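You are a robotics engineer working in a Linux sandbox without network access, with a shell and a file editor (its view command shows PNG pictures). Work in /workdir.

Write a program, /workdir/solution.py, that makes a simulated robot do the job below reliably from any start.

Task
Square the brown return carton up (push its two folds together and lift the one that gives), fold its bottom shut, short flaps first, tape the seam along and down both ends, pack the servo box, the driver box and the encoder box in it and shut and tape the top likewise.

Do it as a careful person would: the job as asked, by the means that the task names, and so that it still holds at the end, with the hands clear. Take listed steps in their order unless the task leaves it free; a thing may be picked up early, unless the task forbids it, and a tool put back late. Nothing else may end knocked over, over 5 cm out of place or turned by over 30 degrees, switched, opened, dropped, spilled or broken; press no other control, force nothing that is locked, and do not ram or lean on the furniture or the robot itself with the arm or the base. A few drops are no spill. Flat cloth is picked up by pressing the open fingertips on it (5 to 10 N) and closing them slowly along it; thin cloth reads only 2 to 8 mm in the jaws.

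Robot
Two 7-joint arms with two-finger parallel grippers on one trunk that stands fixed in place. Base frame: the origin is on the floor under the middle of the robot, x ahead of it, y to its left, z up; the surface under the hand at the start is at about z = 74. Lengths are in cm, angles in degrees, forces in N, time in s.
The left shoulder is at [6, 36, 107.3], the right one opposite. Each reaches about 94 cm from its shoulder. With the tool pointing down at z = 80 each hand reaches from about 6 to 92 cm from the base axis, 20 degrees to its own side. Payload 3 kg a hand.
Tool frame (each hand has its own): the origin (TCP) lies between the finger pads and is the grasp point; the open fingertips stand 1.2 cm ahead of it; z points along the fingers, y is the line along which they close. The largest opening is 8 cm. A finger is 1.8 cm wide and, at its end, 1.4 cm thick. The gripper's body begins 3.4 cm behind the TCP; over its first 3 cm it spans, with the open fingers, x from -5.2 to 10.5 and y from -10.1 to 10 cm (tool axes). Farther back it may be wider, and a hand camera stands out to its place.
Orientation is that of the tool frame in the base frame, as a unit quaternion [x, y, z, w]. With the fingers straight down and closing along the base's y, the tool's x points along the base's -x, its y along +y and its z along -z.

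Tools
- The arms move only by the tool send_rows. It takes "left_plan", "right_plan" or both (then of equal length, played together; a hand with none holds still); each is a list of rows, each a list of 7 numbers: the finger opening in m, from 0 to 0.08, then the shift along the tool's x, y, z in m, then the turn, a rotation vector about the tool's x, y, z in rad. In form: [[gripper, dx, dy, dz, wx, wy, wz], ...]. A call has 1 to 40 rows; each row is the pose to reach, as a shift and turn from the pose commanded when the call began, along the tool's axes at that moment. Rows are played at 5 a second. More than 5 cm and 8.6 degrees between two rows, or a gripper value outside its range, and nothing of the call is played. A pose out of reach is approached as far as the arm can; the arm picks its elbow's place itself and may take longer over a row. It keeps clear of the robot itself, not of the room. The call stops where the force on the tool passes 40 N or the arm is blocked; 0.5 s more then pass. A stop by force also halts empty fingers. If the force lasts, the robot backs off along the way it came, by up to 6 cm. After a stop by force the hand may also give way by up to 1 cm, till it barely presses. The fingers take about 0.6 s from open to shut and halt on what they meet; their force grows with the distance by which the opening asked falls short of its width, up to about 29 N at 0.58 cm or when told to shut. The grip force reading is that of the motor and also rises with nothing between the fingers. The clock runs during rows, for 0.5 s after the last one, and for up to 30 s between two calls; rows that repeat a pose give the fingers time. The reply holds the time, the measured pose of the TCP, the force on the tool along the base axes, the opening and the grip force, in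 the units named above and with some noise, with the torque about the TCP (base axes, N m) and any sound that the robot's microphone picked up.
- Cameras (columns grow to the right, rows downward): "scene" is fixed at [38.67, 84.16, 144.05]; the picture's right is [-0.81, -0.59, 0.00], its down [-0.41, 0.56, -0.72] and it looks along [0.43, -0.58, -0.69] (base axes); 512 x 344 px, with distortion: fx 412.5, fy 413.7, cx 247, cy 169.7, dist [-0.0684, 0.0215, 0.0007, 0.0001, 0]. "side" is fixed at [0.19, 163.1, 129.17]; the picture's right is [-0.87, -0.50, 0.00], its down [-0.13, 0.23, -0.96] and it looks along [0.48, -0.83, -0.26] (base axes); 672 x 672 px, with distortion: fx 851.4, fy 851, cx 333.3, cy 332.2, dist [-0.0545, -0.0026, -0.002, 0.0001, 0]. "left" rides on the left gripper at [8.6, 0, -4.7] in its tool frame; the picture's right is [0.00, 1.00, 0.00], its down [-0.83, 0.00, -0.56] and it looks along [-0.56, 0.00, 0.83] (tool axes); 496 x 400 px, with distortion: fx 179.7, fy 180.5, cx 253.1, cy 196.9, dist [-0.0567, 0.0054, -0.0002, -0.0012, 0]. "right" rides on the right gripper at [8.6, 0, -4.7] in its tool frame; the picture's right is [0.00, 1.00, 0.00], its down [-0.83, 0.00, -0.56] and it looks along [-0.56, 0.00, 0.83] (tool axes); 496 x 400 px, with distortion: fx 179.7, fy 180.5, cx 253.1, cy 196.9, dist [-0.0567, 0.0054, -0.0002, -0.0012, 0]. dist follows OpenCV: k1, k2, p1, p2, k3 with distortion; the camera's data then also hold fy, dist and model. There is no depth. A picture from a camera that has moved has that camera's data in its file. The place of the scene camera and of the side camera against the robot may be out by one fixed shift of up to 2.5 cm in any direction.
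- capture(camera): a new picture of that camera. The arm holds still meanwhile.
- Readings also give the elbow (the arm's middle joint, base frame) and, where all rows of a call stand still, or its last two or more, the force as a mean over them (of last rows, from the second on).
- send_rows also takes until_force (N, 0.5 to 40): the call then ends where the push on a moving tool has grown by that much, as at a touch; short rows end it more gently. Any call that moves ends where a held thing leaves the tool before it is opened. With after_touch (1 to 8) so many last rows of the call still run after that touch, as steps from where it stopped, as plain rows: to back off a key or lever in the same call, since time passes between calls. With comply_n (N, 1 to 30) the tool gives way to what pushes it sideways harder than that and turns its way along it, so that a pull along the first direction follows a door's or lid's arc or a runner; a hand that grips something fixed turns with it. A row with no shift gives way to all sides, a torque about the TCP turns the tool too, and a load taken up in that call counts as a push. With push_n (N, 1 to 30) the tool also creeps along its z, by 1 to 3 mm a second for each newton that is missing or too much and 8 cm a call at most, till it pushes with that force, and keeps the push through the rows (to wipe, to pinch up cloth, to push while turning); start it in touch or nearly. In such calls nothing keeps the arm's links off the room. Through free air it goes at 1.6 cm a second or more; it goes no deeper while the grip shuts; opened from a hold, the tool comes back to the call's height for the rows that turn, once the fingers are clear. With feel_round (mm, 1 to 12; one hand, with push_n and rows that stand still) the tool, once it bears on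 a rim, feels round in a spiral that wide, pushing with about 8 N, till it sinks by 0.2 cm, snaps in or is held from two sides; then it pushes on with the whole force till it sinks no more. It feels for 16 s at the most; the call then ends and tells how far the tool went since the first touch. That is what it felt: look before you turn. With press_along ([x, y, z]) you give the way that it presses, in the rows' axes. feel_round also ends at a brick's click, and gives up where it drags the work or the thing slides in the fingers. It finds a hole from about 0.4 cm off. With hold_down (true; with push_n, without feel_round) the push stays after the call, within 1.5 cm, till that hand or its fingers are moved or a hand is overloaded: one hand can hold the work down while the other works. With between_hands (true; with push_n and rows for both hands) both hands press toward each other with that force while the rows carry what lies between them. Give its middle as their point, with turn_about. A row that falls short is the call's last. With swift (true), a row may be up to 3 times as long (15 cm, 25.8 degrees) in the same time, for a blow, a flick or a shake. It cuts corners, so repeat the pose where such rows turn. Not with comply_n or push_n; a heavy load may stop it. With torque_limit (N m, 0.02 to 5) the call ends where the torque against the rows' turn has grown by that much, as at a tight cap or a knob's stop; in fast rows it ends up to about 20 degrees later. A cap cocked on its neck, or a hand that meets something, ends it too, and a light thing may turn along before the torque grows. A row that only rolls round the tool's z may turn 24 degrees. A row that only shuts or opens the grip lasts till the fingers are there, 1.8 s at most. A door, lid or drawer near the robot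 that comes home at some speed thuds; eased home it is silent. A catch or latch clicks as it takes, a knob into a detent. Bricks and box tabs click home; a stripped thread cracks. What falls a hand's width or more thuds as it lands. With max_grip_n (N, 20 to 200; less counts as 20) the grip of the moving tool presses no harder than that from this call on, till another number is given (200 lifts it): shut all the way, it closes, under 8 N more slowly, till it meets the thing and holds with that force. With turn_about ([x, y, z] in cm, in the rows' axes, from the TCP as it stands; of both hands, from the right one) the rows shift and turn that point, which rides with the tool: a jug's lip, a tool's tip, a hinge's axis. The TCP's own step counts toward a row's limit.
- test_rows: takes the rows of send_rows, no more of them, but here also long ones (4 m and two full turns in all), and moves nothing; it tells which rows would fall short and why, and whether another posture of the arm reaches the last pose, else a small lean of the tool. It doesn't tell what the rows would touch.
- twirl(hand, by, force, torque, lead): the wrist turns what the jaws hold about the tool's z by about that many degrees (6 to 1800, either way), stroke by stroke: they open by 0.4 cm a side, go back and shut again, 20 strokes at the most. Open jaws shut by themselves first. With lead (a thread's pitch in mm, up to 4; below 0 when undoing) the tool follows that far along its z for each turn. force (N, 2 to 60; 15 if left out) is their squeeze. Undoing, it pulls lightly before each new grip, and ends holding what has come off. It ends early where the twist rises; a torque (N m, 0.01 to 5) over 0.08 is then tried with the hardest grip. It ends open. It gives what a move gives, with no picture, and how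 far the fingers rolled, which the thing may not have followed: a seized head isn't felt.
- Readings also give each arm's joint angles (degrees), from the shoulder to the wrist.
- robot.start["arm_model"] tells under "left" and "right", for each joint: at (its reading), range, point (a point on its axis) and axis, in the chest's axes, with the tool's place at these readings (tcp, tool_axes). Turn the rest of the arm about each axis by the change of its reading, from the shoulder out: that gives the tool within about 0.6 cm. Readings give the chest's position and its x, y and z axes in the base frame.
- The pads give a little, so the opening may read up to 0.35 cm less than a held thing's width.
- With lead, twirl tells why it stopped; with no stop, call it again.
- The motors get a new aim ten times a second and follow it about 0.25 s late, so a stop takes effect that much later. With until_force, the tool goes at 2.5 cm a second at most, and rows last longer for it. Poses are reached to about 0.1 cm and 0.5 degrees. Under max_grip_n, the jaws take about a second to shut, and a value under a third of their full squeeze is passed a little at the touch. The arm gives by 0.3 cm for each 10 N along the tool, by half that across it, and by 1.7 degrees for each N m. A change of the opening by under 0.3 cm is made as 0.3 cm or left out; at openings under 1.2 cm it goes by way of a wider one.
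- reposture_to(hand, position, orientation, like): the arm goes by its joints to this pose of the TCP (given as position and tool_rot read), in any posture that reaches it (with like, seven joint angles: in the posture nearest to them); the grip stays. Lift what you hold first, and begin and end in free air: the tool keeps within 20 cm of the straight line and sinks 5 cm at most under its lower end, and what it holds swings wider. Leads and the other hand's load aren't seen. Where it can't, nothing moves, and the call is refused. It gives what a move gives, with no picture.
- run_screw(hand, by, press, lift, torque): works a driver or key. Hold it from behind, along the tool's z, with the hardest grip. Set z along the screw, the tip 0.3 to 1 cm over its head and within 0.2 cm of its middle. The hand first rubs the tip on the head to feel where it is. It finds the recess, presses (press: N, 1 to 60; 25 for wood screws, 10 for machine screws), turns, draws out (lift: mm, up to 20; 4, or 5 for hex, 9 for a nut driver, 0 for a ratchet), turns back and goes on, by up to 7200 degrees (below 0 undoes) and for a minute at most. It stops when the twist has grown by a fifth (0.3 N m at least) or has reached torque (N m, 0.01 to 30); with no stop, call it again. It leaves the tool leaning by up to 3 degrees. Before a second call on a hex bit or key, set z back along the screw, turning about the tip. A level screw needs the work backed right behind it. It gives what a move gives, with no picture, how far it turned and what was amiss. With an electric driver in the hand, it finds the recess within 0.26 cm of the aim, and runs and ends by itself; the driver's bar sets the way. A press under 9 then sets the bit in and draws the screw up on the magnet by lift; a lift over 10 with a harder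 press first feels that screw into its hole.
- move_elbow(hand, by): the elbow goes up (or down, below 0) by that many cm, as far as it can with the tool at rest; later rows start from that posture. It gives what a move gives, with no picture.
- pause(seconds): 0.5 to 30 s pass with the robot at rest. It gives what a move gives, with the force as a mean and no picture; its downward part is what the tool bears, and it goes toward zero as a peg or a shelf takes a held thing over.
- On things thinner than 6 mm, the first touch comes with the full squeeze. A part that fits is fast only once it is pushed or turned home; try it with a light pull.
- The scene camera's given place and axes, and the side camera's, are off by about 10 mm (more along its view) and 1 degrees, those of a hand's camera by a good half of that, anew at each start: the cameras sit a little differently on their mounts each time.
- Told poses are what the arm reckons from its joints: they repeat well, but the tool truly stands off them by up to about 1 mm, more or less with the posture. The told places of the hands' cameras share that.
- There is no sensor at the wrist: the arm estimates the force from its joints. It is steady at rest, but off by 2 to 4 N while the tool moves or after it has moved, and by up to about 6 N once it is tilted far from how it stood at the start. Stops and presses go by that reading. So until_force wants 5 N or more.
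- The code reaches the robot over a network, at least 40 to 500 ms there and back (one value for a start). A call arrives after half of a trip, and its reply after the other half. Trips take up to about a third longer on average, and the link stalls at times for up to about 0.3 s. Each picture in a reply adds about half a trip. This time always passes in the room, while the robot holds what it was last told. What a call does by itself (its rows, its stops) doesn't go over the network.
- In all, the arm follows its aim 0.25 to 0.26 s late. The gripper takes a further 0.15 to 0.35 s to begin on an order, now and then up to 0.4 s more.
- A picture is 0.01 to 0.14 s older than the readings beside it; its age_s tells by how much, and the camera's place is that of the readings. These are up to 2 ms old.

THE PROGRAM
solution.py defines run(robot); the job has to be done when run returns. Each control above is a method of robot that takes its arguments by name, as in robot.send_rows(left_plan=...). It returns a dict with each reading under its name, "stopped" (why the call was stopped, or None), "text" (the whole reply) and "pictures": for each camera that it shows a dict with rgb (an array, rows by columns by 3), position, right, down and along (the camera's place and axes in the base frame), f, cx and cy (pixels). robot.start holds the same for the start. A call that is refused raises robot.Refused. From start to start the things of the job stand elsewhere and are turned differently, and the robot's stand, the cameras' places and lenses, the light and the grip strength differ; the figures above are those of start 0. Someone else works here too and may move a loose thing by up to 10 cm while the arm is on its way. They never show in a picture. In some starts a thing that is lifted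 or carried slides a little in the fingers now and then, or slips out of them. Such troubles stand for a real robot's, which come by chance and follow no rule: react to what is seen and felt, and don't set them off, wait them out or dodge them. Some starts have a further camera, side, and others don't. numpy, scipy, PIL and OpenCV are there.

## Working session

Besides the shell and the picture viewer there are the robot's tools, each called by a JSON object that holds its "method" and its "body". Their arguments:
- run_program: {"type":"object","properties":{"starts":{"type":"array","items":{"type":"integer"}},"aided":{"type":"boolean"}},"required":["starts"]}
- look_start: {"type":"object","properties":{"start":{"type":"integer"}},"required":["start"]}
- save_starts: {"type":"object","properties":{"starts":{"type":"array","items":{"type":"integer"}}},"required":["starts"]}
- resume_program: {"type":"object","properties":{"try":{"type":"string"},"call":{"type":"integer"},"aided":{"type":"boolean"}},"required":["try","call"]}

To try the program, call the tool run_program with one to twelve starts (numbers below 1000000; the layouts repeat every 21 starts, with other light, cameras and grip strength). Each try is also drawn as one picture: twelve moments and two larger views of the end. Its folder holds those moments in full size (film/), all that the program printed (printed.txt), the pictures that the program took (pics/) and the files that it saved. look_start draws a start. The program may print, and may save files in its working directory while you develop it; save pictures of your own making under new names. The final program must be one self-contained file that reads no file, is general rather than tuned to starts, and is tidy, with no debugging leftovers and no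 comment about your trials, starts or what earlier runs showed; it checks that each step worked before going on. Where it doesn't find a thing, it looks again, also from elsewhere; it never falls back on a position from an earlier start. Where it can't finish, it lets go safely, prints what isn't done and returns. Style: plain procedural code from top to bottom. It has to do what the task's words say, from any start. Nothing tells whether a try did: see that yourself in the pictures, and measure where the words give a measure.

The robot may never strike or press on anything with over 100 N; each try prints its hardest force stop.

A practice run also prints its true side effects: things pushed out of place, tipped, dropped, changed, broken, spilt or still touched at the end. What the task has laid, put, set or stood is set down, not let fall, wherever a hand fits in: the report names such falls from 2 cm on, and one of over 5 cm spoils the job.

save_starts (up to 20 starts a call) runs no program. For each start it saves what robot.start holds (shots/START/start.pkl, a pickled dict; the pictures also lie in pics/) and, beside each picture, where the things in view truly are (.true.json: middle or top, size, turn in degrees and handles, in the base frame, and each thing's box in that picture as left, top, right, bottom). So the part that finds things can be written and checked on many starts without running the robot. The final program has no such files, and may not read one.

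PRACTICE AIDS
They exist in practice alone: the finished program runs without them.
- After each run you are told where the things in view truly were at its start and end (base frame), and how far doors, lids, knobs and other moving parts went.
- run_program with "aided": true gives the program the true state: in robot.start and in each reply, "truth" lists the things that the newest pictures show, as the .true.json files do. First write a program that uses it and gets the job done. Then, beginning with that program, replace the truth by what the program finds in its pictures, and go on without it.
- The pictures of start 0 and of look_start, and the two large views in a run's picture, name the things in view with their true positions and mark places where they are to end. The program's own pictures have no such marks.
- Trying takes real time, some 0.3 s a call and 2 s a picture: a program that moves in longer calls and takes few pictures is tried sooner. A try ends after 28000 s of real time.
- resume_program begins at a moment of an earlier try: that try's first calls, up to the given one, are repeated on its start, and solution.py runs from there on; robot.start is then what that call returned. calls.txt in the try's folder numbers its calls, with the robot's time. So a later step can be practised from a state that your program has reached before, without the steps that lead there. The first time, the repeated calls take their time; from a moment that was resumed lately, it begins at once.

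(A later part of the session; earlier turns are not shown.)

```bash
cd /workdir; cat src/b_look.py src/b_model.py; cat dev/go dev/drv.py dev/aid.py dev/sm dev/lg dev/gx
```

```text
# ------------------------------------------------------------------ pictures

CAMERA = np.array([8.6, 0.0, -4.7])    # in the tool's frame
CAMERA_SLANT = 34.2
# Eye and target of the left and of the right camera. The views differ in heading and slant.
SURVEY = [
    (((50, 46, 111), (72, 46, 74)), ((50, -14, 111), (72, -10, 74))),
    (((56, 70, 108), (76, 48, 74)), ((56, 8, 108), (76, -10, 74))),
    (((74, 72, 106), (76, 48, 74)), ((59, -14, 109), (65, -12, 74))),
    (((66, 38, 112), (72, 35, 74)), ((70, -26, 105), (75, 0, 74))),
    (((54, 24, 108), (74, 48, 74)), ((56, -30, 106), (76, -4, 74))),
    (((50, 38, 102), (88, 30, 78)), ((50, -6, 102), (88, 12, 78))),
]


def looking(eye, target):
    """The pose in which a hand's camera at eye shows the target a little above the picture's middle."""
    sight = np.subtract(target, eye, dtype=float)
    back = -unit(at_height(sight, 0.0))
    axes = leaning(back, math.degrees(math.acos(-unit(sight)[2])) + 8 - CAMERA_SLANT, back)
    return eye - axes @ CAMERA, axes


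def picture(hand, shot):
    """A hand camera's picture without distortion, with its colours and edges worked out."""
    lens = np.array([[shot['f'], 0, shot['cx']], [0, shot['fy'], shot['cy']], [0, 0, 1]])
    rows, columns = shot['rgb'].shape[:2]
    maps = cv2.initUndistortRectifyMap(lens, np.array(shot['dist'], float), None, lens, (columns, rows), cv2.CV_32F)
    rgb = cv2.remap(np.asarray(shot['rgb'], np.float32), *maps, cv2.INTER_CUBIC, borderMode=cv2.BORDER_REPLICATE)
    y, x = np.mgrid[:rows, :columns]
    x, y = abs(x - shot['cx']) / shot['f'], (y - shot['cy']) / shot['fy']
    clear = (y < np.where(x < 0.25, 0.62, 0.22)).astype(np.float32)    # the fingers and the hand hide the rest
    clear[[0, -1]] = clear[:, [0, -1]] = 0
    light = cv2.GaussianBlur(np.maximum(rgb, 0), (0, 0), 0.7) + 10
    channels = np.float32([[1 / 3, 1, 0], [1 / 3, -1, 1], [1 / 3, 0, -1]])    # grey, red - green, green - blue
    slope = (cv2.Sobel(light, -1, 1, 0) + 1j * cv2.Sobel(light, -1, 0, 1)) / (8 * cv2.GaussianBlur(light, (0, 0), 3))
    slope = slope @ (channels * np.float32([1, 2.5, 2.5]))
    view = SimpleNamespace(hand=hand, lens=lens, rgb=rgb, clear=clear, colour=np.log(light) @ channels,
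                           told_eye=np.array(shot['position'], float),
                           told_axes=np.column_stack([shot['right'], shot['down'], shot['along']]))
    # Edges as complex numbers of twice their normal's angle: their strength, and that levelled off at 1.
    view.edges = (slope ** 2).sum(axis=2) * clear
    view.lines = view.edges / ((abs(slope) ** 2).sum(axis=2) + 0.025 ** 2)
    mount_camera(view, now.mount[hand])
    return view


def mount_camera(view, mount):
    """Corrects the camera's told place by a shift and a turn, both in its own axes."""
    view.eye = view.told_eye + view.told_axes @ mount[:3]
    view.axes = view.told_axes @ Rotation.from_rotvec(np.radians(mount[3:])).as_matrix()


def photo(hand):
    return picture(hand, take(now.robot.capture(camera=hand))['pictures'][hand])


def pixels(view, points):
    """Where points show in a picture, as complex numbers: column and row."""
    seen = (points - view.eye) @ (view.lens @ view.axes.T).T
    return (seen[..., 0] + 1j * seen[..., 1]) / np.maximum(seen[..., 2], 1.0)


def values_at(image, spots):
    rows, columns = image.shape[:2]
    return image[np.clip(spots.imag + 0.5, 0, rows - 1).astype(int), np.clip(spots.real + 0.5, 0, columns - 1).astype(int)]


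def calibrate(views):
    """Finds how one camera truly sits on its hand, from marks that pairs of its views share."""
    sift = cv2.SIFT_create(nfeatures=1500, contrastThreshold=0.012, enable_precise_upscale=True)
    marks = []
    for view in views:
        grey = cv2.normalize(np.sqrt(np.maximum(view.rgb.mean(axis=2), 0)), None, 0, 255, cv2.NORM_MINMAX, cv2.CV_8U)
        spots, looks = sift.detectAndCompute(grey, view.clear.astype(np.uint8))
        rays = np.array([(*spot.pt, 1.0) for spot in spots]) @ np.linalg.inv(view.lens).T
        marks.append((rays / np.linalg.norm(rays, axis=1)[:, None], looks))
    pairs = []
    for i, j in itertools.combinations(range(len(views)), 2):
        matches = [(best.queryIdx, best.trainIdx) for best, second in cv2.BFMatcher().knnMatch(marks[i][1], marks[j][1], 2)
                   if best.distance < 0.8 * second.distance]
        first, second = np.array(matches, int).reshape(-1, 2).T
        pairs.append((views[i], marks[i][0][first], views[j], marks[j][0][second]))

    def misses(mount):
        """How far the two rays to each mark pass each other, in pixels."""
        for view in views:
            mount_camera(view, mount)
        errors = []
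        for one, rays, other, other_rays in pairs:
            base, a, b = unit(other.eye - one.eye), rays @ one.axes.T, other_rays @ other.axes.T
            errors.append(np.cross(a, b) @ base * one.lens[0, 0] / np.sqrt(2.0001 - (a @ base) ** 2 - (b @ base) ** 2))
        return np.concatenate(errors)

    mount = np.zeros(6)
    for scale in (3.0, 1.0, 0.3):
        mount = least_squares(lambda mount: np.r_[misses(mount), 0.3 * mount], mount, loss='cauchy', f_scale=scale).x
    if np.sum(abs(misses(mount)) < 0.6) < 60 or abs(mount).max() > 3:
        raise Trouble('the camera on the %s hand could not be calibrated' % views[0].hand)
    now.mount[views[0].hand] = mount


# ------------------------------------------------------------------ fitting shapes to pictures
# A shape is a function that gives blocks in a thing's own frame, each a corner and three edges.
# A fit is a vector: x, y and yaw of that frame, then the arguments of the shape.

def block(x, y, z):
    """An upright block between those pairs of limits."""
    return np.vstack([[x[0], y[0], z[0]], np.diag([x[1] - x[0], y[1] - y[0], z[1] - z[0]])])


def placed(shape, fit):
    blocks = np.array(shape(*fit[3:]), float) @ turned(Z, fit[2]).T
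    blocks[:, 0, :2] += fit[:2]
    return blocks


def outline(view, blocks, spacing):
    """Marks along the edges that the view shows: their blocks, their places in them and their edges' axes."""
    inverse = np.linalg.inv(blocks[:, 1:])
    eyes = np.einsum('bi,bij->bj', view.eye - blocks[:, 0], inverse)
    sizes = np.linalg.norm(blocks[:, 1:], axis=2)
    marks = []
    for number, axis, first, second in itertools.product(range(len(blocks)), range(3), (0, 1), (0, 1)):
        others = [(axis + 1) % 3, (axis + 2) % 3]
        facing = sum((eyes[number, other] - side) * (side - 0.5) > 0 for other, side in zip(others, (first, second)))
        if sizes[number, axis] > 0.8 and (facing == 1 or facing == 2 and sizes[number].min() > 1):
            count = math.ceil(sizes[number, axis] / spacing)
            marks += [(number, axis, *np.roll([(k + 0.5) / count, first, second], axis)) for k in range(count)]
    marks = np.array(marks)
    points = on_blocks(blocks, marks)[0]
    starts = np.einsum('mbi,bij->mbj', points[:, None] - blocks[:, 0], inverse)
    inset = np.minimum(0.05 / sizes, 0.49)
    crossings = (np.array([inset, 1 - inset])[:, None] - starts) / (eyes - starts + 1e-9)
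    hidden = np.maximum(crossings.min(axis=0).max(axis=2), 0) < np.minimum(crossings.max(axis=0).min(axis=2), 1)
    return marks[~hidden.any(axis=1) & (values_at(view.clear, pixels(view, points)) > 0)]


def on_blocks(blocks, marks):
    """The places of the marks and the directions of their edges."""
    numbers, axes = marks[:, :2].astype(int).T
    edges = blocks[numbers, 1 + axes]
    return (blocks[numbers, 0] + np.einsum('mi,mij->mj', marks[:, 2:], blocks[numbers, 1:]),
            edges / np.linalg.norm(edges, axis=1)[:, None])


def normals_at(view, points, directions):
    """The normals of edges in the picture, and the pixels to a cm along them."""
    ahead = (pixels(view, points + 0.1 * directions) - pixels(view, points)) * 10
    return 1j * ahead / (abs(ahead) + 1e-9), abs(ahead)


def support(views, shape, fit, split=0):
    """How well the pictures' edges agree with the shape's, from about 0 for chance to 1.

    With split, the blocks before that number and the others are judged apart, and the worse part counts.
    """
    blocks, agreement, length = placed(shape, fit), np.zeros(2), np.zeros(2)
    for view in views:
        marks = outline(view, blocks, 0.7)
        points, directions = on_blocks(blocks, marks)
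        normals, scale = normals_at(view, points, directions)
        parts = np.array([marks[:, 0] >= split, marks[:, 0] < split]) * scale
        agreement += parts @ (values_at(view.lines, pixels(view, points)) / normals ** 2).real
        length += parts.sum(axis=1)
    return min((agreement / np.maximum(length, 150))[:2 if split else 1])


def settle(views, shape, fit, spread):
    """Pulls a fit onto the nearest edges in the pictures; spread tells how far each of its numbers may stray."""
    start = fit = np.array(fit, float)
    for reach in (5.0, 3.5, 2.5, 2.0):
        blocks, aims = placed(shape, fit), []
        offsets = np.arange(-reach, reach + 0.1, 0.5)
        for view in views:
            marks = outline(view, blocks, 0.6)
            points, directions = on_blocks(blocks, marks)
            normals, scale = normals_at(view, points, directions)
            across = pixels(view, points)[:, None] + normals[:, None] * offsets
            edges = map_coordinates(view.edges, [across.imag, across.real], order=1)
            profile = np.sqrt(np.maximum((edges / normals[:, None] ** 2).real, 0))
            before, peak, after = profile[:, :-2], profile[:, 1:-1], profile[:, 2:]
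            merit = (peak > before) * (peak >= after) * peak / (peak + 0.05) * np.exp(-(offsets[1:-1] / reach) ** 2)
            best = np.arange(len(marks)), merit.argmax(axis=1)
            nudge = 0.25 * (after - before)[best] / np.maximum((2 * peak - before - after)[best], 1e-9)
            aims.append((view, marks, across[:, 1:-1][best] + np.clip(nudge, -0.3, 0.3) * normals, normals,
                         merit[best] ** 2 * scale / 5))

        def errors(fit):
            blocks = placed(shape, fit)
            misses = [((pixels(view, on_blocks(blocks, marks)[0]) - spots) / normals).real / (0.25 * reach)
                      for view, marks, spots, normals, _ in aims]
            return np.concatenate([np.sqrt(aim[4] * np.log1p(miss ** 2)) * np.sign(miss)
                                   for aim, miss in zip(aims, misses)] + [(fit - start) / spread])

        fit = least_squares(errors, fit, x_scale=spread, max_nfev=12).x
    return fit


def search(views, shape, guess, reach, turns, keep=4):
    """The likeliest fits within reach of the guess in x and y, turned by one of those angles from it."""
    xs, ys = (np.arange(-extent, extent + 0.1, 0.6) for extent in np.broadcast_to(reach, 2))
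    shifts = np.stack(np.meshgrid(xs, ys, [0.0], indexing='ij'), axis=-1).astype(np.float32)
    scores = np.zeros((len(turns), len(xs), len(ys)))
    for view in views:
        lines = cv2.GaussianBlur(view.lines.real, (0, 0), 1.5) + 1j * cv2.GaussianBlur(view.lines.imag, (0, 0), 1.5)
        for score, turn in zip(scores, turns):
            blocks = placed(shape, np.r_[guess[:2], guess[2] + turn, guess[3:]])
            points, directions = on_blocks(blocks, outline(view, blocks, 2.0))
            normals, scale = normals_at(view, points, directions)
            score += (values_at(lines, pixels(view, shifts + points)) @ (scale / normals ** 2)).real
    peaks = np.argwhere(scores == maximum_filter(scores, 5))
    peaks = peaks[np.argsort(-scores[tuple(peaks.T)])[:keep]]
    return [np.r_[guess[0] + xs[i], guess[1] + ys[j], guess[2] + turns[k], guess[3:]] for k, i, j in peaks]


def best_fit(views, shape, guesses, spread, split=0):
    fits = [settle(views, shape, guess, spread) for guess in guesses]
    return max(((support(views, shape, fit, split), fit) for fit in fits), key=lambda pair: pair[0])
#!/usr/bin/env python3
"""go FROM TO [run] [tries]: builds the stage driver; with a run, its state before step FROM"""
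import sys, glob, base64, pickle, ast
a = sys.argv[1:]; st = ''
if len(a) > 2 and a[2] != '-':
    raw = open(glob.glob('/workdir/runs/%s*/state_%02d.pkl' % (a[2], int(a[0])))[0], 'rb').read(); st = base64.b64encode(raw).decode(); print('resume at call', pickle.loads(raw)[0])
s = ''.join(open(f).read() for f in sorted(glob.glob('/workdir/src/*.py')) + ['/workdir/dev/aid.py', '/workdir/dev/drv.py'])
s += 'FROM, TO, TRIES, STATE = %s, %s, %s, %r\n' % (a[0], a[1], a[3] if len(a) > 3 else 1, st)
ast.parse(s); open('/workdir/solution.py', 'w').write(s)
def run(robot):
    begin(robot)
    if STATE:
        import base64; DEV.n, keep = pickle.loads(base64.b64decode(STATE)); vars(now).update(keep)
    job = steps()
    def logged(i):
        def step():
            try: job[i][1]()
            except (Trouble, robot.Refused) as e:
                log('TROUBLE', i, DEV.n, e); DEV.tries = getattr(DEV, 'tries', 0) + 1
                if DEV.tries >= TRIES: raise RuntimeError(str(e))
                raise Trouble('%d %s' % (DEV.n, str(e)[:70]))
        return step
    try:
        for i in range(FROM, min(TO + 1, len(job))):
            DEV.tries = 0
            if not attempt(str(i), logged(i)): break
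            mark(i + 1, job[i][0])
        else: print('DONE')
    except Exception as e:
        import traceback; log(traceback.format_exc()); print('END', i, repr(e)[:150])

# ================= dev harness =================
import sys, pickle, os
np.set_printoptions(precision=2, suppress=True, linewidth=170)
DEV = SimpleNamespace(n=0, truth={}, quiet=False, log=open('log.txt', 'w', buffering=1), k=0, seen={})
def log(*a): print(*a, file=DEV.log)
def T(name):
    return DEV.truth.get(name) or DEV.truth.get('brown return carton ' + name)
def cstate():
    out = []
    for t in now.readings.get('truth') or []:
        n = t['name']
        if n == 'brown return carton': out.insert(0, 'C%s_y%.0f_t%s' % (','.join('%.1f' % v for v in t['centre']), t['yaw'], t.get('tilt')))
        elif n.startswith('brown') and 'now' in t and abs(t['now']) > 1.5 and 'back wall' not in n and 'right wall' not in n:
            out.append('%s=%.0f' % (''.join(w[0] for w in n.split()[3:5]), t['now']))
    moved = []
    for t in now.readings.get('truth') or []:
        n = t['name']
        if n == 'red tape gun' and now.readings['right_opening'] < 2.4 and t.get('handles'):
            p, R = measured('right'); c = R.T @ (np.array(t['centre']) - p); hd = R.T @ (np.array(t['handles'][0]) - p)
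            u = unit(c - hd - [0, 1.8, 0]); moved.append('sw%.1f,%.1f' % (math.degrees(math.atan2(u[2], -u[0])), c @ u - 4.3))
        elif not n.startswith('brown'):
            v = (tuple(t['centre']), t['yaw'], t.get('tilt'))
            if DEV.seen.setdefault(n, v) != v: moved.append('[%s_%s_y%.0f_t%s]' % (n[:5], ','.join('%.1f' % x for x in v[0]), v[1], v[2])); DEV.seen[n] = v
    return ' '.join(out[:1] + sorted(out[1:]) + moved)
_take = take
def take(reply):
    h0 = len(now.heard); _take(reply); DEV.n += 1
    for t in reply.get('truth') or []: DEV.truth[t['name']] = t
    f = sys._getframe(1); names = []
    while f and f.f_code.co_name != 'run':
        if f.f_code.co_name not in ('follow', 'move', 'move_both', 'travel', 'travel_both', 'take', 'photo', '_photo', 'set_jaws'): names.append('%s:%d' % (f.f_code.co_name, f.f_lineno))
        f = f.f_back
    r = now.readings
    if 'left_position' in reply and not DEV.quiet:
        f1 = lambda v: ','.join('%.1f' % x for x in v)
        fm = lambda v: ','.join('%.0f' % x for x in v)
        arms = ''
        for h in HANDS:
            v = np.r_[r[h + '_position'], np.array(r[h + '_force']) / 20, r[h + '_opening']]
            if np.abs(v - DEV.seen.get(h, 0)).max() > 0.15 or ''.join(names).startswith('raise_elbow'): arms += '%s%s F%s%s ' % (h[0].upper(), f1(r[h + '_position']), fm(r[h + '_force']), (' o%.2f' % v[6] if v[6] < 7.8 else '') + (' q%s' % fm(r[h + '_joint angles'][:3]) if abs(r[h + '_joint angles'][2]) > 20 else '')); DEV.seen[h] = v
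        cs = cstate().split(' '); new = [w for w in cs if w not in DEV.seen.get('cs', [])]; DEV.seen['cs'] = cs
        log('%d %s %s| %s %s %s' % (DEV.n, names[0] if names else '', arms, ' '.join(new), ' '.join(now.heard[h0:]), reply['stopped'] or ''))
        extra = [l for l in reply['text'].splitlines() if l.strip() and not l.startswith(('left_', 'right_', 'time', 'chest', 'heard', 'left joints', 'right joints', 'taken', 'stops so far')) and l != reply['stopped']]
        if extra and not reply['stopped']: log('   >>', ' / '.join(extra)[:260])
        for h in HANDS:
            q = r[h + '_joint angles']
            if abs(q[4]) > 160 or q[5] < -29 or q[6] > 115 or q[6] < -205 or q[3] < 32 or abs(q[1]) > 95 or abs(q[0]) > 160 or abs(q[2]) > 160: log('   limit?', h, q)
    return reply
_photo, _find, _fit_carton = photo, find, fit_carton
def photo(hand):
    r = take(now.robot.capture(camera=hand)); pic = r['pictures'][hand]; f = sys._getframe(1); tag = 'x'
    while f:
        n = f.f_code.co_name
        if n == 'survey': tag = 'survey'; break
        if n == 'find' and 'name' in f.f_locals: tag = f.f_locals['name'].split()[0]; break
        if n == 'carton_views': tag = f.f_locals['carton'].state.split()[0]; break
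        if n == 'pick_up': tag = 'pre'; break
        if n == 'bare_places': tag = 'seam'; break
        if n == 'look_inside': tag = 'inside'; break
        f = f.f_back
    DEV.k += 1
    pickle.dump(dict(pic=pic, tag=tag, cam=hand, truth=dict(DEV.truth), fresh=[t['name'] for t in r.get('truth') or []], pose={h: measured(h) for h in HANDS}, call=DEV.n, edge=now.edge, mount=dict(now.mount)), open('look_%03d_%s_%s.pkl' % (DEV.k, tag, hand), 'wb'))
    return picture(hand, pic)
def find(name):
    x = _find(name); t = T({GUN: 'red tape gun', FLAT: 'brown return carton'}.get(name, name)); err = ''
    if t: err = 'err %s %.1f' % ((x.centre - t['centre'] - 7 * (name == FLAT) * heading(t['yaw']))[:2], wrapped(x.yaw - t['yaw'], 180 if name in BOXES else 360))
    log('   found', name, x.centre[:2], '%.0f s%.2f' % (x.yaw, x.score), err)
    return x
def true_carton(state):
    t = T('brown return carton'); yaw = 90 + wrapped(t['yaw'] - 90, 180)
    if yaw < 30: yaw += 180
    c = np.array(t['centre']); ac = np.cross(heading(yaw), Z)
    if state == 'bottom': c = c + 7.18 * ac
    if state == 'top': c = c - 7.18 * ac
    if T('left wall'): c = c - heading(t['yaw']) * 7 * sin(T('left wall')['now'] - 90)
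    return thing_at(c, yaw)
_best_fit = best_fit
def best_fit(views, *a, **k):
    r = _best_fit(views, *a, **k); f = sys._getframe(1)
    if f.f_code.co_name == 'still_there': log('   pre', f.f_locals['name'], 's%.2f' % r[0])
    if f.f_code.co_name == 'look_inside':
        t = T(f.f_locals['other']); log('   found inside', f.f_locals['other'], r[1].round(1), 's%.2f' % r[0], t and 'err %s %.1f' % (r[1][:2] - t['centre'][:2], wrapped(r[1][2] - t['yaw'], 180)))
    return r
def fit_carton(views, expected, reach):
    state, folds = expected.state, expected.folds
    x = _fit_carton(views, expected, reach); err = ''
    pickle.dump(dict(state=state, expected=(expected.centre, expected.yaw), folds=folds, reach=reach, looks=(DEV.k - 1, DEV.k)), open('fit_%03d.pkl' % DEV.k, 'wb'))
    if T('brown return carton'):
        t = true_carton(state); err = 'err %s %.1f' % ((x.centre - t.centre)[:2], x.yaw - t.yaw)
        if state in RIM: err += ' true %s' % [round((T('%s %s flap' % (n, state)) or {'now': 999})['now']) for n in ('left', 'right', *(('back', 'front') if state == 'bottom' else ('front', 'back')))]
    log('   carton', state, x.centre[:2], '%.0f sh%.0f s%.2f' % (x.yaw, x.shear, x.score), x.folds.round().astype(int), err)
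    return x
_colours_at = colours_at
def colours_at(view, points):
    r = _colours_at(view, points); f = sys._getframe(1)
    if f.f_code.co_name == '<genexpr>' and f.f_back.f_code.co_name == 'bare_places':
        DEV.cs = getattr(DEV, 'cs', []) + [r[:, 1:].mean(axis=0)]
        if len(DEV.cs) == 2 * len(TAPE_PLACES):
            log('   tape', ' '.join('%.0f' % (100 * np.nan_to_num(abs(a - b).sum())) for a, b in zip(DEV.cs[::2], DEV.cs[1::2]))); DEV.cs = []
    return r
_begin = begin
def begin(robot):
    _begin(robot)
    for h in HANDS:
        o = robot.start[h + '_opening']; now.opening[h] = 8.0 if o > 7.8 else o
    for t in robot.start.get('truth') or []: DEV.truth[t['name']] = t
_set_jaws = set_jaws
def set_jaws(hand, opening, max_grip=200):
    r = _set_jaws(hand, opening, max_grip)
    if opening == 0: log('   grip', hand, now.readings[hand + '_grasp_force'])
    return r
def mark(i, s):
    log('####', i, s, 't=%.0f' % now.readings['time'])
    keep = {k: getattr(now, k) for k in ('held', 'mount', 'seen', 'edge', 'site', 'gun_home', 'taped', 'packed', 'bare')}
    keep['carton'] = now.carton and SimpleNamespace(**{**vars(now.carton), 'views': None, 'before': None})
    pickle.dump((DEV.n, keep), open('state_%02d.pkl' % i, 'wb'))
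def tst(hand, *poses):
    place, axes = now.pose[hand]
    rows = [[0.08, *map(float, axes.T @ (p[0] - place) / 100), *map(float, Rotation.from_matrix(axes.T @ p[1]).as_rotvec())] for p in poses]
    return now.robot.test_rows(**{hand + '_plan': rows})['text'].replace('\n', ' / ')[:170]
#!/usr/bin/env python3
"""sm RUNPREFIX: short summary of the logs"""
import sys, glob, re
for d in sorted(glob.glob('/workdir/runs/%s*' % sys.argv[1])):
    try: L = open(d + '/log.txt').read().splitlines()
    except OSError: continue
    last = [l for l in L if l.startswith('####')]; out = []
    step = 0; low = {}
    for i, l in enumerate(L):
        if l.startswith('####'): step = int(l.split()[1])
        if l.startswith('TROUBLE'): out.append('  T@%d call %s: %s' % (step, [x for x in L[:i] if x[:1].isdigit()][-1].split()[0], l[8:110]))
        if l.startswith('Traceback'): out.append('  CRASH ' + ' | '.join(L[i:][-5:])[:300])
        m = re.match(r'\s+(found inside|found|carton|pre) ([a-z]+).* s(-?\d\.\d+)', l)
        if m:
            k = ('in' if 'inside' in l else 'p' if 'pre ' in l else '') + m.group(2)[:3]; low[k] = min(low.get(k, 1), float(m.group(3)))
            e = re.search(r'err \[\s*(\S+)\s+(\S+?)\s*\] (\S+)', l)
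            if e and (max(abs(float(e.group(1))), abs(float(e.group(2)))) > 0.6 or abs(float(e.group(3))) > 3.5): out.append('  E@%d' % step + l[:130])
        if re.match(r'\s+tape ', l):
            v = list(map(int, l.split()[1:])); low['wall'] = min(low.get('wall', 1), min(v[:2] + v[-2:]) / 100); low['seam'] = min(low.get('seam', 1), min(v[2:-2]) / 100)
        if re.search(r'thud|crack|crunch|tear', l): out.append('  S@%d ' % step + l[:20] + ' ' + l[-60:])
    print(d.split('/')[-1], last[-1].split()[1] + ' ' + last[-1].split()[-1] if last else '-', ' '.join('%s%.0f' % (k, 100 * v) for k, v in low.items() if v < dict(wall=.2, seam=.4, bot=.53, top=.53, ope=.53, hal=.53).get(k, .68)), 'slide %s' % max([abs(float(x)) for x in re.findall(r'sw[-\d.]+,(\S+)', ' '.join(L))] or [0]), 'slides', sum('slide_carton' in l for l in L), 'grip', max([float(l.split()[-1]) for l in L if l.startswith('   grip')] or [0]))
    for o in out[:10]: print(o)
#!/bin/sh
# lg [n] : tail of the newest log
d=$(ls -d /workdir/runs/* | tail -1); [ -n "$2" ] && d=$(ls -d /workdir/runs/$2*)
sed -e 's/<<lambda>:[0-9]*//' -e 's/stopped in row \([0-9]*\) (\([a-z]*\) hand): the force on the tool changed.*/touch@\1/' -e 's/:[0-9]*<[a-z_]*:/:/' $d/log.txt | cut -c1-${W:-190} | tail -${1:-20}
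#!/bin/sh
# gx STEP RUN file.py : resume state before STEP of RUN and run experiment(robot) from file
/workdir/dev/go $1 $1 $2 >/tmp/gx.txt; cat /tmp/gx.txt
cat $3 >> /workdir/solution.py
cat >> /workdir/solution.py <<'EOT'
def steps(): return [('experiment', experiment)] * 20
EOT
```

```bash
cd /workdir; grep -n '####' runs/074_start110/log.txt | tail -4; awk '/#### 11/,0' runs/074_start110/log.txt | cut -c1-200 | head -70; ls runs/074_start110/film | head -20
```

```text
114:#### 8 folding its bottom shut t=293
198:#### 9 taping its bottom t=510
211:#### 10 laying it on its wall t=539
224:#### 11 standing it upright t=568
#### 11 standing it upright t=568
243 spread_short_flaps:1232 L62.6,22.7,89.6 F1,2,0 R62.3,7.2,89.7 F0,-3,-1 q10,39,29 |   
244 spread_short_flaps:1233 L62.7,27.9,82.5 F0,5,4 R62.2,2.1,82.4 F0,-4,6 | C69.8,14.8,78.7_y-94_t90 lb=94 lt=-137 rt=-136  
245 spread_short_flaps:1234 L62.7,28.4,87.1 F2,2,-1 R62.1,1.6,87.1 F-0,-1,0 q9,37,25 | C69.7,14.8,78.7_y-94_t90 lt=-72 rt=-71  
246 spread_short_flaps:1235 L62.7,28.3,95.1 F2,1,0 R62.1,1.5,95.1 F0,-2,1 q7,29,28 |   
247 carton_views:699 L51.8,28.5,104.1 F1,1,0 R51.2,1.7,104.0 F2,-1,2 q9,1,30 |   
   carton top [62.56 14.93] 86 sh-3 s0.67 [-71 -70   5   2] err [ 0.04 -0.05] -0.1 true [-72, -71, 0, 5]
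250 rest_both:240 L58.0,46.0,106.0 F0,2,-1 R56.0,-18.0,106.0 F-2,0,1 q-1,-2,21 |   
251 raise_elbow:225 L57.9,46.0,106.0 F1,1,-1 R56.0,-17.9,106.0 F-2,0,1 q-1,-2,21 |   
252 spread_long_flaps:1245 L67.5,19.0,90.0 F1,0,1 q-5,40,25 | fb=90  
253 spread_long_flaps:1245 R57.6,10.9,90.5 F-1,-2,-0 |   
254 spread_long_flaps:1246 L73.4,18.7,84.3 F3,3,8 q-4,44,22 R51.8,11.4,84.1 F-3,-2,4 q18,42,32 | C74.1,12.8,78.7_y-102_t90 bt=-96 ft=-14 lt=-87 rb=91  
255 spread_long_flaps:1247 L71.9,18.7,89.2 F1,1,-0 q-3,47,24 R53.0,11.2,89.5 F0,-2,1 | C75.1,12.6,78.7_y-102_t90 bt=-49 ft=-10 lt=-72  
256 spread_long_flaps:1248 L71.8,18.7,96.2 F-0,1,1 q-3,43,25 R52.9,11.2,96.5 F-2,-2,1 q29,22,20 |   
257 carton_views:699 L52.7,29.1,104.1 F1,1,2 R50.7,2.3,104.1 F-2,-1,1 q9,1,32 |   
   carton top [67.92 13.79] 77 sh-3 s0.74 [-72 -70  -8 -48] err [-0.09  0.02] -0.7 true [-72, -71, -10, -49]
TROUBLE 11 259 the top flaps did not stay open
260 rest:234 L58.0,46.0,106.0 F1,1,0 |   
261 rest:234 R56.1,-17.9,106.0 F1,0,1 q-2,-2,21 |   
262 raise_elbow:225 L58.0,46.0,106.0 F0,1,1 R56.0,-18.0,106.0 F0,0,1 |   
263 rest_both:240 |   
264 spread_long_flaps:1245 L73.4,17.1,89.9 F4,1,-0 q-7,58,38 | bb=90 fb=90  
265 spread_long_flaps:1245 R62.4,10.4,90.3 F-2,-3,1 |   
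266 spread_long_flaps:1246 L79.7,15.8,86.9 F1,2,2 q-8,62,41 R56.5,11.8,84.7 F-2,-0,2 | C79.4,11.2,78.7_y-105_t90 bt=-89 ft=-8 lt=-71  stopped in row 20 (left hand): the force on the tool passed its li
TROUBLE 11 266 stopped in row 20 (left hand): the force on the tool passed its limit at 47 N (the readings are from after the stop); the commanded pose is now the measured one
267 rest:234 L58.0,45.8,106.2 F1,0,-0 q-33,-2,22 | C81.7,9.9,78.7_y-107_t90 bt=-51 ft=-10 lb=93  
268 raise_elbow:225 L58.0,46.0,106.0 F2,1,0 R56.5,11.8,84.6 F-1,-1,1 |   
269 rest:234 R56.0,-18.0,106.1 F-0,0,0 |   
270 carton_views:699 L60.2,29.3,104.0 F3,1,0 R54.3,3.1,104.0 F-0,-3,0 | bb=90 fb=90 lb=93  
   carton top [72.63 12.14] 79 sh4 s0.40 [-71 -69 -54 -25] err [-2.11  0.46] 6.5 true [-71, -71, -10, -51]
   carton top [72.58 12.14] 79 sh3 s0.41 [-72 -69  47 -25] err [-2.16  0.46] 5.9 true [-71, -71, -10, -51]
   carton top [72.63 12.14] 79 sh4 s0.40 [-71 -69 -54 -25] err [-2.11  0.46] 6.5 true [-71, -71, -10, -51]
273 carton_views:699 L56.5,26.9,104.1 F2,0,-1 R57.6,-0.1,104.1 F1,-2,-0 |   
   carton top [74.7  11.65] 72 sh-3 s0.72 [-72 -69  -5 -50] err [-0.03 -0.04] -0.7 true [-71, -71, -10, -51]
   carton top [74.7  11.65] 72 sh-3 s0.72 [-72 -69  -5 -50] err [-0.03 -0.04] -0.7 true [-71, -71, -10, -51]
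   carton top [74.7  11.65] 72 sh-3 s0.72 [-72 -69  -5 -50] err [-0.03 -0.04] -0.7 true [-71, -71, -10, -51]
276 rest_both:240 L58.0,46.0,106.0 F1,1,-0 R56.0,-18.0,106.1 F-2,-2,1 |   
277 spread_long_flaps:1245 L76.6,15.8,93.4 F1,0,-1 q10,70,25 | bb=90 fb=90 lb=93  
   >> left hand out of reach, approached as far as the arm can: row 30 (row 30: the arm is stretched; short by 2.7 cm and 0.0 degrees)
   limit? left [9.5, 70.4, 25.3, 25.8, -22.8, 104.0, -176.8]
TROUBLE 11 277 the left hand fell short of its place
278 rest:234 L58.1,46.1,106.2 F2,-1,-0 |   
279 rest:234 |   
280 carton_views:699 L68.4,27.8,104.0 F2,1,0 R60.3,2.2,104.0 F0,-2,1 | bb=90 fb=90 lb=93  
   carton top [74.62 11.61] 73 sh-3 s0.68 [-72 -69 -47 -51] err [-0.11 -0.07] -0.2 true [-71, -71, -10, -51]
   carton top [74.63 11.62] 73 sh-3 s0.75 [-72 -69  -8 -51] err [-0.1  -0.07] -0.1 true [-71, -71, -10, -51]
   carton top [74.62 11.61] 73 sh-3 s0.68 [-72 -69 -47 -51] err [-0.11 -0.07] -0.2 true [-71, -71, -10, -51]
283 rest_both:240 L58.0,46.0,106.1 F1,1,2 R56.0,-18.1,106.0 F-1,-1,0 |   
284 spread_long_flaps:1245 L76.4,15.7,93.1 F1,2,0 q10,70,23 | bb=90 fb=90 lb=93  
   >> left hand out of reach, approached as far as the arm can: row 30 (row 30: the arm is stretched; short by 2.5 cm and 0.0 degrees)
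   limit? left [10.1, 69.7, 22.6, 27.0, -20.3, 103.5, -176.9]
TROUBLE 11 284 the left hand fell short of its place
Traceback (most recent call last):
  File "solution.py", line 1651, in step
    try: job[i][1]()
         ~~~~~~~~~^^
  File "solution.py", line 1260, in open_top
    spread_long_flaps(carton)
    ~~~~~~~~~~~~~~~~~^^^^^^^^
  File "solution.py", line 1245, in spread_long_flaps
    travel(hand, pose, RIM['top'] + 11)
    ~~~~~~^^^^^^^^^^^^^^^^^^^^^^^^^^^^^
  File "solution.py", line 210, in travel
    move(hand, *over_the_top(hand, pose, height))
    ~~~~^^^^^^^^^^^^^^^^^^^^^^^^^^^^^^^^^^^^^^^^^
  File "solution.py", line 186, in move
    return follow(**{hand: poses}, **options)
  File "solution.py", line 181, in follow
    raise Trouble(stopped or 'the %s hand fell short of its place' % short[0])
<run_path>.Trouble: the left hand fell short of its place
00_0s.png
01_30s.png
02_71s.png
03_98s.png
04_125s.png
05_159s.png
06_229s.png
07_293s.png
08_368s.png
09_464s.png
10_638s.png
11_725s.png
```

```bash
cd /workdir; for s in 111 113; do echo == $s; grep -n 'found .* box\|TROUBLE\|\[driv\|\[serv' runs/074_start$s/log.txt | cut -c1-190 | head -40; done
```

```text
== 111
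15:   found encoder box [ 74.   -18.67] 59 s0.68 err [-0.3  -0.07] -0.6
27:   found encoder box [ 65.5  -18.61] 1 s0.66 err [-0.1  -0.11] 1.2
231:   found servo box [65.62 67.78] 174 s0.91 err [0.02 0.28] 0.3
235:254 pick_up:771 L65.8,67.8,78.4 F0,-1,0 o5.12 | [servo_65.7,67.7,76.1_y174_t0]  
237:255 pack:889 L65.8,67.8,79.3 F-1,-0,-3 o5.12 | [servo_65.6,67.7,77.1_y174_t0]  
238:256 pack:890 L68.8,19.6,93.2 F-1,-1,-3 o5.12 q-13,32,38 | bb=90 fb=90 lb=94 [servo_69.0,20.2,91.1_y-3_t22]  
239:257 pack:891 L68.9,19.6,79.8 F2,-1,5 o5.12 q-9,46,31 | bt=-53 lb=90 [servo_69.1,20.2,77.6_y-4_t22]  
240:258 release:778 L68.9,19.6,79.8 F1,-1,3 o5.84 q-9,46,31 | [servo_69.1,20.5,77.5_y-4_t16]  
241:259 pack:895 L68.7,19.3,82.4 F-1,0,2 o5.84 q-9,43,32 | C75.2,14.7,78.7_y-94_t90 rt=-72 [servo_69.1,21.3,76.8_y-4_t0]  
245:   found inside servo box [69.2 21.5 -3.6] s0.91 err [0.13 0.18] 0.4
253:   found driver box [84.76 67.56] -117 s0.88 err [0.06 0.26] -0.9
257:277 pick_up:771 L84.4,67.1,76.6 F0,-2,2 o4.72 | [drive_84.7,67.3,75.5_y-117_t0]  
259:278 put_down:784 L73.7,76.0,77.8 F-0,0,3 o4.72 q-64,70,40 | [drive_74.2,75.9,76.8_y-179_t8]  
260:279 put_down:785 L73.7,76.0,76.7 F-1,1,3 o4.69 q-64,71,40 | [drive_74.2,76.0,75.8_y180_t7]  
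261:280 release:778 L73.6,76.0,76.6 F-1,-1,2 o6.80 q-64,71,40 | [drive_74.2,76.0,75.5_y180_t0]  
265:   found driver box [74.17 75.93] -0 s0.69 err [-0.03 -0.07] -0.5
269:289 pick_up:771 L74.0,75.9,76.7 F-1,-2,0 o4.49 | [drive_74.2,75.8,75.5_y179_t0]  
271:290 put_down:784 L74.0,76.0,78.0 F-1,1,0 o4.49 | [drive_74.2,75.9,76.9_y180_t0]  
272:291 put_down:785 L74.0,76.0,76.8 F-0,-1,0 o4.49 | [drive_74.2,75.8,75.6_y180_t0]  
273:292 release:778 L74.0,76.0,76.8 F-1,-0,1 o6.80 | [drive_74.2,75.9,75.5_y180_t0]  
275:TROUBLE 13 293 the driver box is out of reach
282:   found driver box [74.19 76.08] 180 s0.90 err [-0.01  0.18] -0.4
286:305 pick_up:771 L73.9,76.1,76.7 F-1,0,2 o4.49 | [drive_74.2,76.0,75.5_y179_t0]  
288:306 put_down:784 L74.0,76.0,78.0 F-2,0,-1 o4.49 | [drive_74.3,75.9,76.9_y-180_t0]  
289:307 put_down:785 L74.0,76.0,76.8 F0,1,-1 o4.49 | [drive_74.3,75.9,75.6_y-180_t0]  
290:308 release:778 L74.0,76.0,76.7 F-1,1,0 o6.80 | [drive_74.3,75.9,75.5_y-180_t0]  
294:   found driver box [74.34 76.15] 180 s0.89 err [0.04 0.25] -0.1
298:317 pick_up:771 L74.1,76.1,76.6 F-2,-2,3 o4.52 | [drive_74.4,76.0,75.5_y180_t0]  
300:318 put_down:784 L74.0,76.0,78.1 F-1,-2,2 o4.52 | [drive_74.3,75.9,77.0_y180_t1]  
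301:319 put_down:785 L74.0,76.0,76.9 F-1,-1,2 o4.52 | [drive_74.3,75.9,75.8_y180_t1]  
302:320 release:778 L74.0,76.0,76.9 F-1,0,3 o6.83 | [drive_74.3,75.9,75.5_y180_t0]  
304:TROUBLE 13 321 the driver box is out of reach
310:   found driver box [74.26 76.1 ] 180 s0.90 err [-0.04  0.2 ] -0.3
314:332 pick_up:771 L74.0,76.2,76.6 F-3,1,3 o4.52 | [drive_74.3,76.1,75.5_y180_t0]  
316:333 put_down:784 L74.0,76.0,78.0 F-1,0,1 o4.52 | [drive_74.2,75.9,76.9_y180_t0]  
317:334 put_down:785 L74.0,76.0,76.8 F-1,-1,0 o4.52 | [drive_74.2,75.9,75.7_y-180_t0]  
318:335 release:778 L74.0,76.0,76.8 F-1,-1,1 o6.80 | [drive_74.3,75.9,75.5_y-180_t0]  
322:   found driver box [74.26 76.1 ] 180 s0.90 err [-0.04  0.2 ] -0.1
326:344 pick_up:771 L73.9,76.1,76.7 F-0,-1,1 o4.49 | [drive_74.3,76.0,75.5_y180_t0]  
328:345 put_down:784 L74.1,76.0,78.0 F-2,-1,-0 o4.49 | [drive_74.4,75.9,76.9_y180_t0]  
== 113
218:   found servo box [75.56 51.16] -178 s0.90 err [0.16 0.06] 0.2
224:241 pack:889 L75.7,51.2,79.4 F1,-0,-3 o5.11 | [servo_75.4,51.2,77.1_y-178_t0]  
225:242 pack:890 L69.4,20.3,93.3 F1,1,-3 o5.11 q-14,32,38 | [servo_69.9,21.1,91.2_y3_t20]  
226:243 pack:890 L69.3,19.4,93.3 F2,-0,-2 o5.11 q-13,33,38 | [servo_69.8,20.2,91.2_y-2_t22]  
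227:244 pack:891 L69.3,19.4,79.8 F2,-0,3 o5.11 q-8,47,32 | lb=90 [servo_69.8,20.2,77.7_y-2_t22]  
228:245 release:778 L69.3,19.3,79.8 F2,-2,2 o5.81 q-8,47,32 | C75.9,13.7,78.7_y-93_t90 [servo_69.8,20.3,76.8_y-2_t0]  
233:   found inside servo box [ 69.8  20.4 356.4] s0.91 err [0.04 0.08] -1.6
241:   found driver box [82.86 69.54] -10 s0.88 err [0.16 0.04] 0.1
242:TROUBLE 13 260 the driver box is out of reach
248:   found driver box [82.84 69.53] -10 s0.88 err [0.14 0.03] -0.2
249:TROUBLE 13 267 the driver box is out of reach
255:   found driver box [82.85 69.53] -10 s0.89 err [0.15 0.03] -0.1
256:TROUBLE 13 274 the driver box is out of reach
262:   found driver box [82.85 69.55] -10 s0.88 err [0.15 0.05] -0.2
263:TROUBLE 13 281 the driver box is out of reach
```

```bash
cd /workdir; for d in runs/07[134]*; do echo $d $(grep -B4 -m1 'spread_long_flaps' $d/log.txt | grep 'carton top' | cut -c14-70) '|' $(grep 'spread_long_flaps' $d/log.txt | sed -n 3,4p | sed 's/.*| //' | tr '\n' ';'); done
```

```text
runs/071_start13 [68.08 17.73] 89 sh-0 s0.65 [-70 -71 5 4] err [ 0.06 | C75.7,17.6,78.7_y-92_t90 bt=-102 ft=-97 ;C75.8,17.5,78.7_y-92_t90 bt=-52 ft=-50 ;
runs/071_start14 [68.23 18.05] 89 sh-0 s0.60 [-70 -73 6 -2] err [0.11 | C76.0,17.8,78.7_y-91_t90 bt=-103 ft=-95 ;C76.1,17.7,78.7_y-92_t90 bt=-53 ft=-49 ;
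runs/071_start15 [63.76 17.68] 90 sh-0 s0.64 [-74 -72 0 2] err [ 0.34 | C71.2,17.8,78.7_y-90_t90 bt=-102 ft=-96 ;C71.2,17.7,78.7_y-91_t90 bt=-52 ft=-49 ;
runs/071_start16 [63.44 18.09] 90 sh-0 s0.65 [-69 -68 2 6] err [0.22 | C71.3,17.5,78.7_y-92_t90 bt=-105 ft=-96 ;C71.5,17.5,78.8_y-91_t90 bt=-54 ft=-49 ;
runs/073_start0 [68.33 17.69] 89 sh-0 s0.65 [-70 -70 11 1] err [ 0.21 | C76.1,17.7,78.7_y-91_t90 bt=-104 ft=-95 ;C76.2,17.7,78.7_y-91_t90 bt=-53 ft=-49 ;
runs/073_start1 [68.46 17.87] 90 sh-0 s0.65 [-72 -71 10 -2] err [ 0.14 | C76.3,17.8,78.7_y-90_t90 bt=-101 ft=-92 ;C76.4,17.8,78.7_y-91_t90 bt=-52 ft=-48 ;
runs/073_start17 [63.6 18.66] 89 sh-0 s0.62 [-72 -70 3 2] err [0.18 | C71.2,18.1,78.7_y-91_t90 bt=-102 ft=-97 ;C71.3,18.1,78.7_y-91_t90 bt=-52 ft=-49 ;
runs/073_start18 [63.44 18.33] 90 sh-0 s0.65 [-73 -69 2 3] err [0.12 | C71.1,18.2,78.7_y-91_t90 bt=-103 ft=-94 rt=-71 ;C71.1,18.1,78.7_y-91_t90 bt=-53 ft=-49 ;
runs/073_start19 [63.13 17.76] 89 sh-0 s0.62 [-73 -72 6 -3] err [ 0.01 | C70.9,17.7,78.7_y-91_t90 bt=-99 ft=-92 ;C70.9,17.6,78.7_y-91_t90 bt=-51 ft=-48 ;
runs/073_start20 [63.74 18.27] 90 sh0 s0.66 [-72 -74 6 1] err [0.22 0 | C71.3,18.1,78.7_y-90_t90 bt=-107 ft=-96 ;C71.3,18.1,78.8_y-90_t90 bt=-55 ft=-49 ;
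runs/074_start107 [62.51 14.79] 90 sh-1 s0.62 [-71 -68 8 -2] err [0.09 | C70.1,14.9,78.7_y-90_t90 bt=-103 ft=-93 ;C70.2,14.9,78.7_y-90_t90 bt=-53 ft=-48 ;
runs/074_start108 [62.63 14.94] 88 sh-1 s0.63 [-71 -72 6 -4] err [ 0.11 | C70.3,14.7,78.7_y-93_t90 bt=-106 ft=-96 ;C70.4,14.6,78.7_y-93_t90 bt=-54 ft=-49 ;
runs/074_start109 [62.74 14.71] 89 sh-1 s0.55 [-72 -66 8 -2] err [ 0.12 | C70.5,14.7,78.7_y-92_t90 bt=-105 ft=-93 ;C70.6,14.7,78.7_y-92_t90 bb=90 bt=-53 ft=-48 ;
runs/074_start110 [62.56 14.93] 86 sh-3 s0.67 [-71 -70 5 2] err [ 0.04 | C74.1,12.8,78.7_y-102_t90 bt=-96 ft=-14 lt=-87 rb=91 ;C75.1,12.6,78.7_y-102_t90 bt=-49 ft=-10 lt=-72 ;
runs/074_start111 [67.65 14.84] 87 sh-2 s0.66 [-75 -75 10 -4] err [ 0.23 | C75.1,14.6,78.7_y-93_t90 bt=-105 ft=-96 rb=90 ;C75.2,14.6,78.7_y-94_t90 bt=-54 ft=-50 ;
runs/074_start112 [62.13 14.7 ] 88 sh-1 s0.62 [-73 -72 7 -1] err [-0.29 | C69.9,14.5,78.7_y-92_t90 bt=-102 ft=-91 ;C70.1,14.4,78.7_y-93_t90 bt=-52 ft=-48 ;
runs/074_start113 [68.08 14.66] 88 sh-1 s0.66 [-74 -72 8 2] err [ 0.27 | C75.7,14.6,78.7_y-93_t90 bt=-101 ft=-93 rb=91 ;C75.9,14.5,78.7_y-93_t90 bt=-52 ft=-48 ;
runs/074_start114 [62.28 14.65] 87 sh-2 s0.67 [-70 -71 3 2] err [-0.03 | C69.9,14.4,78.7_y-93_t90 bt=-103 ft=-93 ;C69.9,14.4,78.7_y-94_t90 bt=-53 ft=-48 ;
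```

```bash
cd /workdir; ls runs/074_start110 | tr '\n' ' ' | cut -c1-1500; cat dev/lk.py; cat dev/vis.py; cat dev/ed.py
```

```text
calls.txt film film.png fit_028.pkl fit_030.pkl fit_032.pkl fit_034.pkl fit_036.pkl fit_041.pkl fit_043.pkl fit_045.pkl fit_047.pkl fit_053.pkl fit_055.pkl fit_057.pkl fit_059.pkl fit_061.pkl fit_063.pkl fit_065.pkl log.txt look_001_survey_left.pkl look_002_survey_right.pkl look_003_survey_left.pkl look_004_survey_right.pkl look_005_survey_left.pkl look_006_survey_right.pkl look_007_survey_left.pkl look_008_survey_right.pkl look_009_survey_left.pkl look_010_survey_right.pkl look_011_survey_left.pkl look_012_survey_right.pkl look_013_encoder_right.pkl look_014_encoder_right.pkl look_015_pre_right.pkl look_016_encoder_right.pkl look_017_encoder_right.pkl look_018_tape_right.pkl look_019_tape_right.pkl look_020_pre_right.pkl look_021_tape_right.pkl look_022_tape_right.pkl look_023_flat_left.pkl look_024_flat_left.pkl look_025_flat_left.pkl look_026_flat_left.pkl look_027_open_left.pkl look_028_open_right.pkl look_029_open_left.pkl look_030_open_right.pkl look_031_bottom_left.pkl look_032_bottom_right.pkl look_033_bottom_left.pkl look_034_bottom_right.pkl look_035_bottom_left.pkl look_036_bottom_right.pkl look_037_tape_right.pkl look_038_tape_right.pkl look_039_pre_right.pkl look_040_bottom_left.pkl look_041_bottom_left.pkl look_042_bottom_left.pkl look_043_bottom_left.pkl look_044_bottom_left.pkl look_045_bottom_left.pkl look_046_bottom_left.pkl look_047_bottom_left.pkl look_048_tape_right.pkl look_049_tape_right.pkl look_050_seam_left.pkl look_051_seam_right.pkl look_052_half_l
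#!/usr/bin/env python3
"""lk.py out.png scale cols look.pkl... : montage of saved looks"""
import sys, pickle, numpy as np, cv2
out, sc, cols = sys.argv[1], float(sys.argv[2]), int(sys.argv[3]); ims=[]
for f in sys.argv[4:]:
    im=pickle.load(open(f,'rb'))['pic']['rgb']; im=cv2.resize(im,None,fx=sc,fy=sc,interpolation=cv2.INTER_AREA if sc<1 else cv2.INTER_CUBIC).copy()
    cv2.putText(im,f.split('/')[-2][:3]+f.split('look')[-1][:-4],(2,12),0,.45,(255,255,0)); ims.append(im)
while len(ims)%cols: ims.append(ims[0]*0)
cv2.imwrite(out,np.vstack([np.hstack(ims[i:i+cols]) for i in range(0,len(ims),cols)])[...,::-1])
import types, glob, pickle, time, sys, numpy as np, cv2, os
from scipy.spatial.transform import Rotation as Rot
S = types.ModuleType('S'); sys.modules['S']=S
exec(compile(''.join(open(f).read() for f in sorted(glob.glob('/workdir/src/*.py'))),'/workdir/view/all.py','exec'), S.__dict__)
open('/workdir/view/all.py','w').write(''.join(open(f).read() for f in sorted(glob.glob('/workdir/src/*.py'))))
np.set_printoptions(precision=2, suppress=True, linewidth=170)
vars(S.now).update(readings={}, heard=[], held={}, seen={}, edge=None, site=None, carton=None, broken_off=False, taped=set(), bare={}, packed={}, gun_home=None, pose={}, opening={}, mount=dict(left=np.zeros(6), right=np.zeros(6)))
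def load(f):
    d = pickle.load(open(f, 'rb')); h = d['cam']; p, R = d['pose'][h]
    S.now.readings[h + '_position'] = p; S.now.readings[h + '_tool_rot'] = Rot.from_matrix(R).as_quat()
    v = S.picture(h, d['pic']); v.truth = d['truth']; v.tag = d['tag']; v.file = f; v.pic = d['pic']; v.fresh = d['fresh']; return v
def looks(run, pat='*'): return [load(f) for f in sorted(glob.glob('%s/look_*_%s.pkl' % (run, pat)))]
def calib(run):
    c = '/workdir/dev/mounts.pkl'; M = pickle.load(open(c, 'rb')) if os.path.exists(c) else {}
    k = run.split('start')[-1]
    if k not in M:
        for h in S.HANDS: S.calibrate(looks(run, 'survey_' + h)[:6])
        M[k] = dict(S.now.mount); pickle.dump(M, open(c, 'wb'))
    S.now.mount.update(M[k])
def draw(view, pts, sc=2, col=(0,255,255), im=None):
    if im is None: im = cv2.resize(np.clip(255*(np.maximum(view.rgb,0)/255)**0.75,0,255).astype(np.uint8), None, fx=sc, fy=sc, interpolation=cv2.INTER_CUBIC)
    for z in S.pixels(view, pts).ravel(): cv2.circle(im, (int(((z.real+.5)*sc-.5)*8), int(((z.imag+.5)*sc-.5)*8)), 6, col, -1, cv2.LINE_AA, 3)
    return im
def montage(f, ims, cols):
    ims = list(ims)
    while len(ims) % cols: ims.append(ims[0] * 0)
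    cv2.imwrite(f, np.vstack([np.hstack(ims[i:i + cols]) for i in range(0, len(ims), cols)])[..., ::-1])
class F:
    def __init__(s, name): s.p = '/workdir/' + name; s.s = open(s.p).read()
    def rep(s, a, b):
        assert s.s.count(a) == 1, (s.s.count(a), a); s.s = s.s.replace(a, b); return s
    def span(s, a, b, new):
        i = s.s.index(a); j = s.s.index(b, i + 1) if b else len(s.s); s.s = s.s[:i] + new + s.s[j:]; return s
    def save(s): open(s.p, 'w').write(s.s)
```

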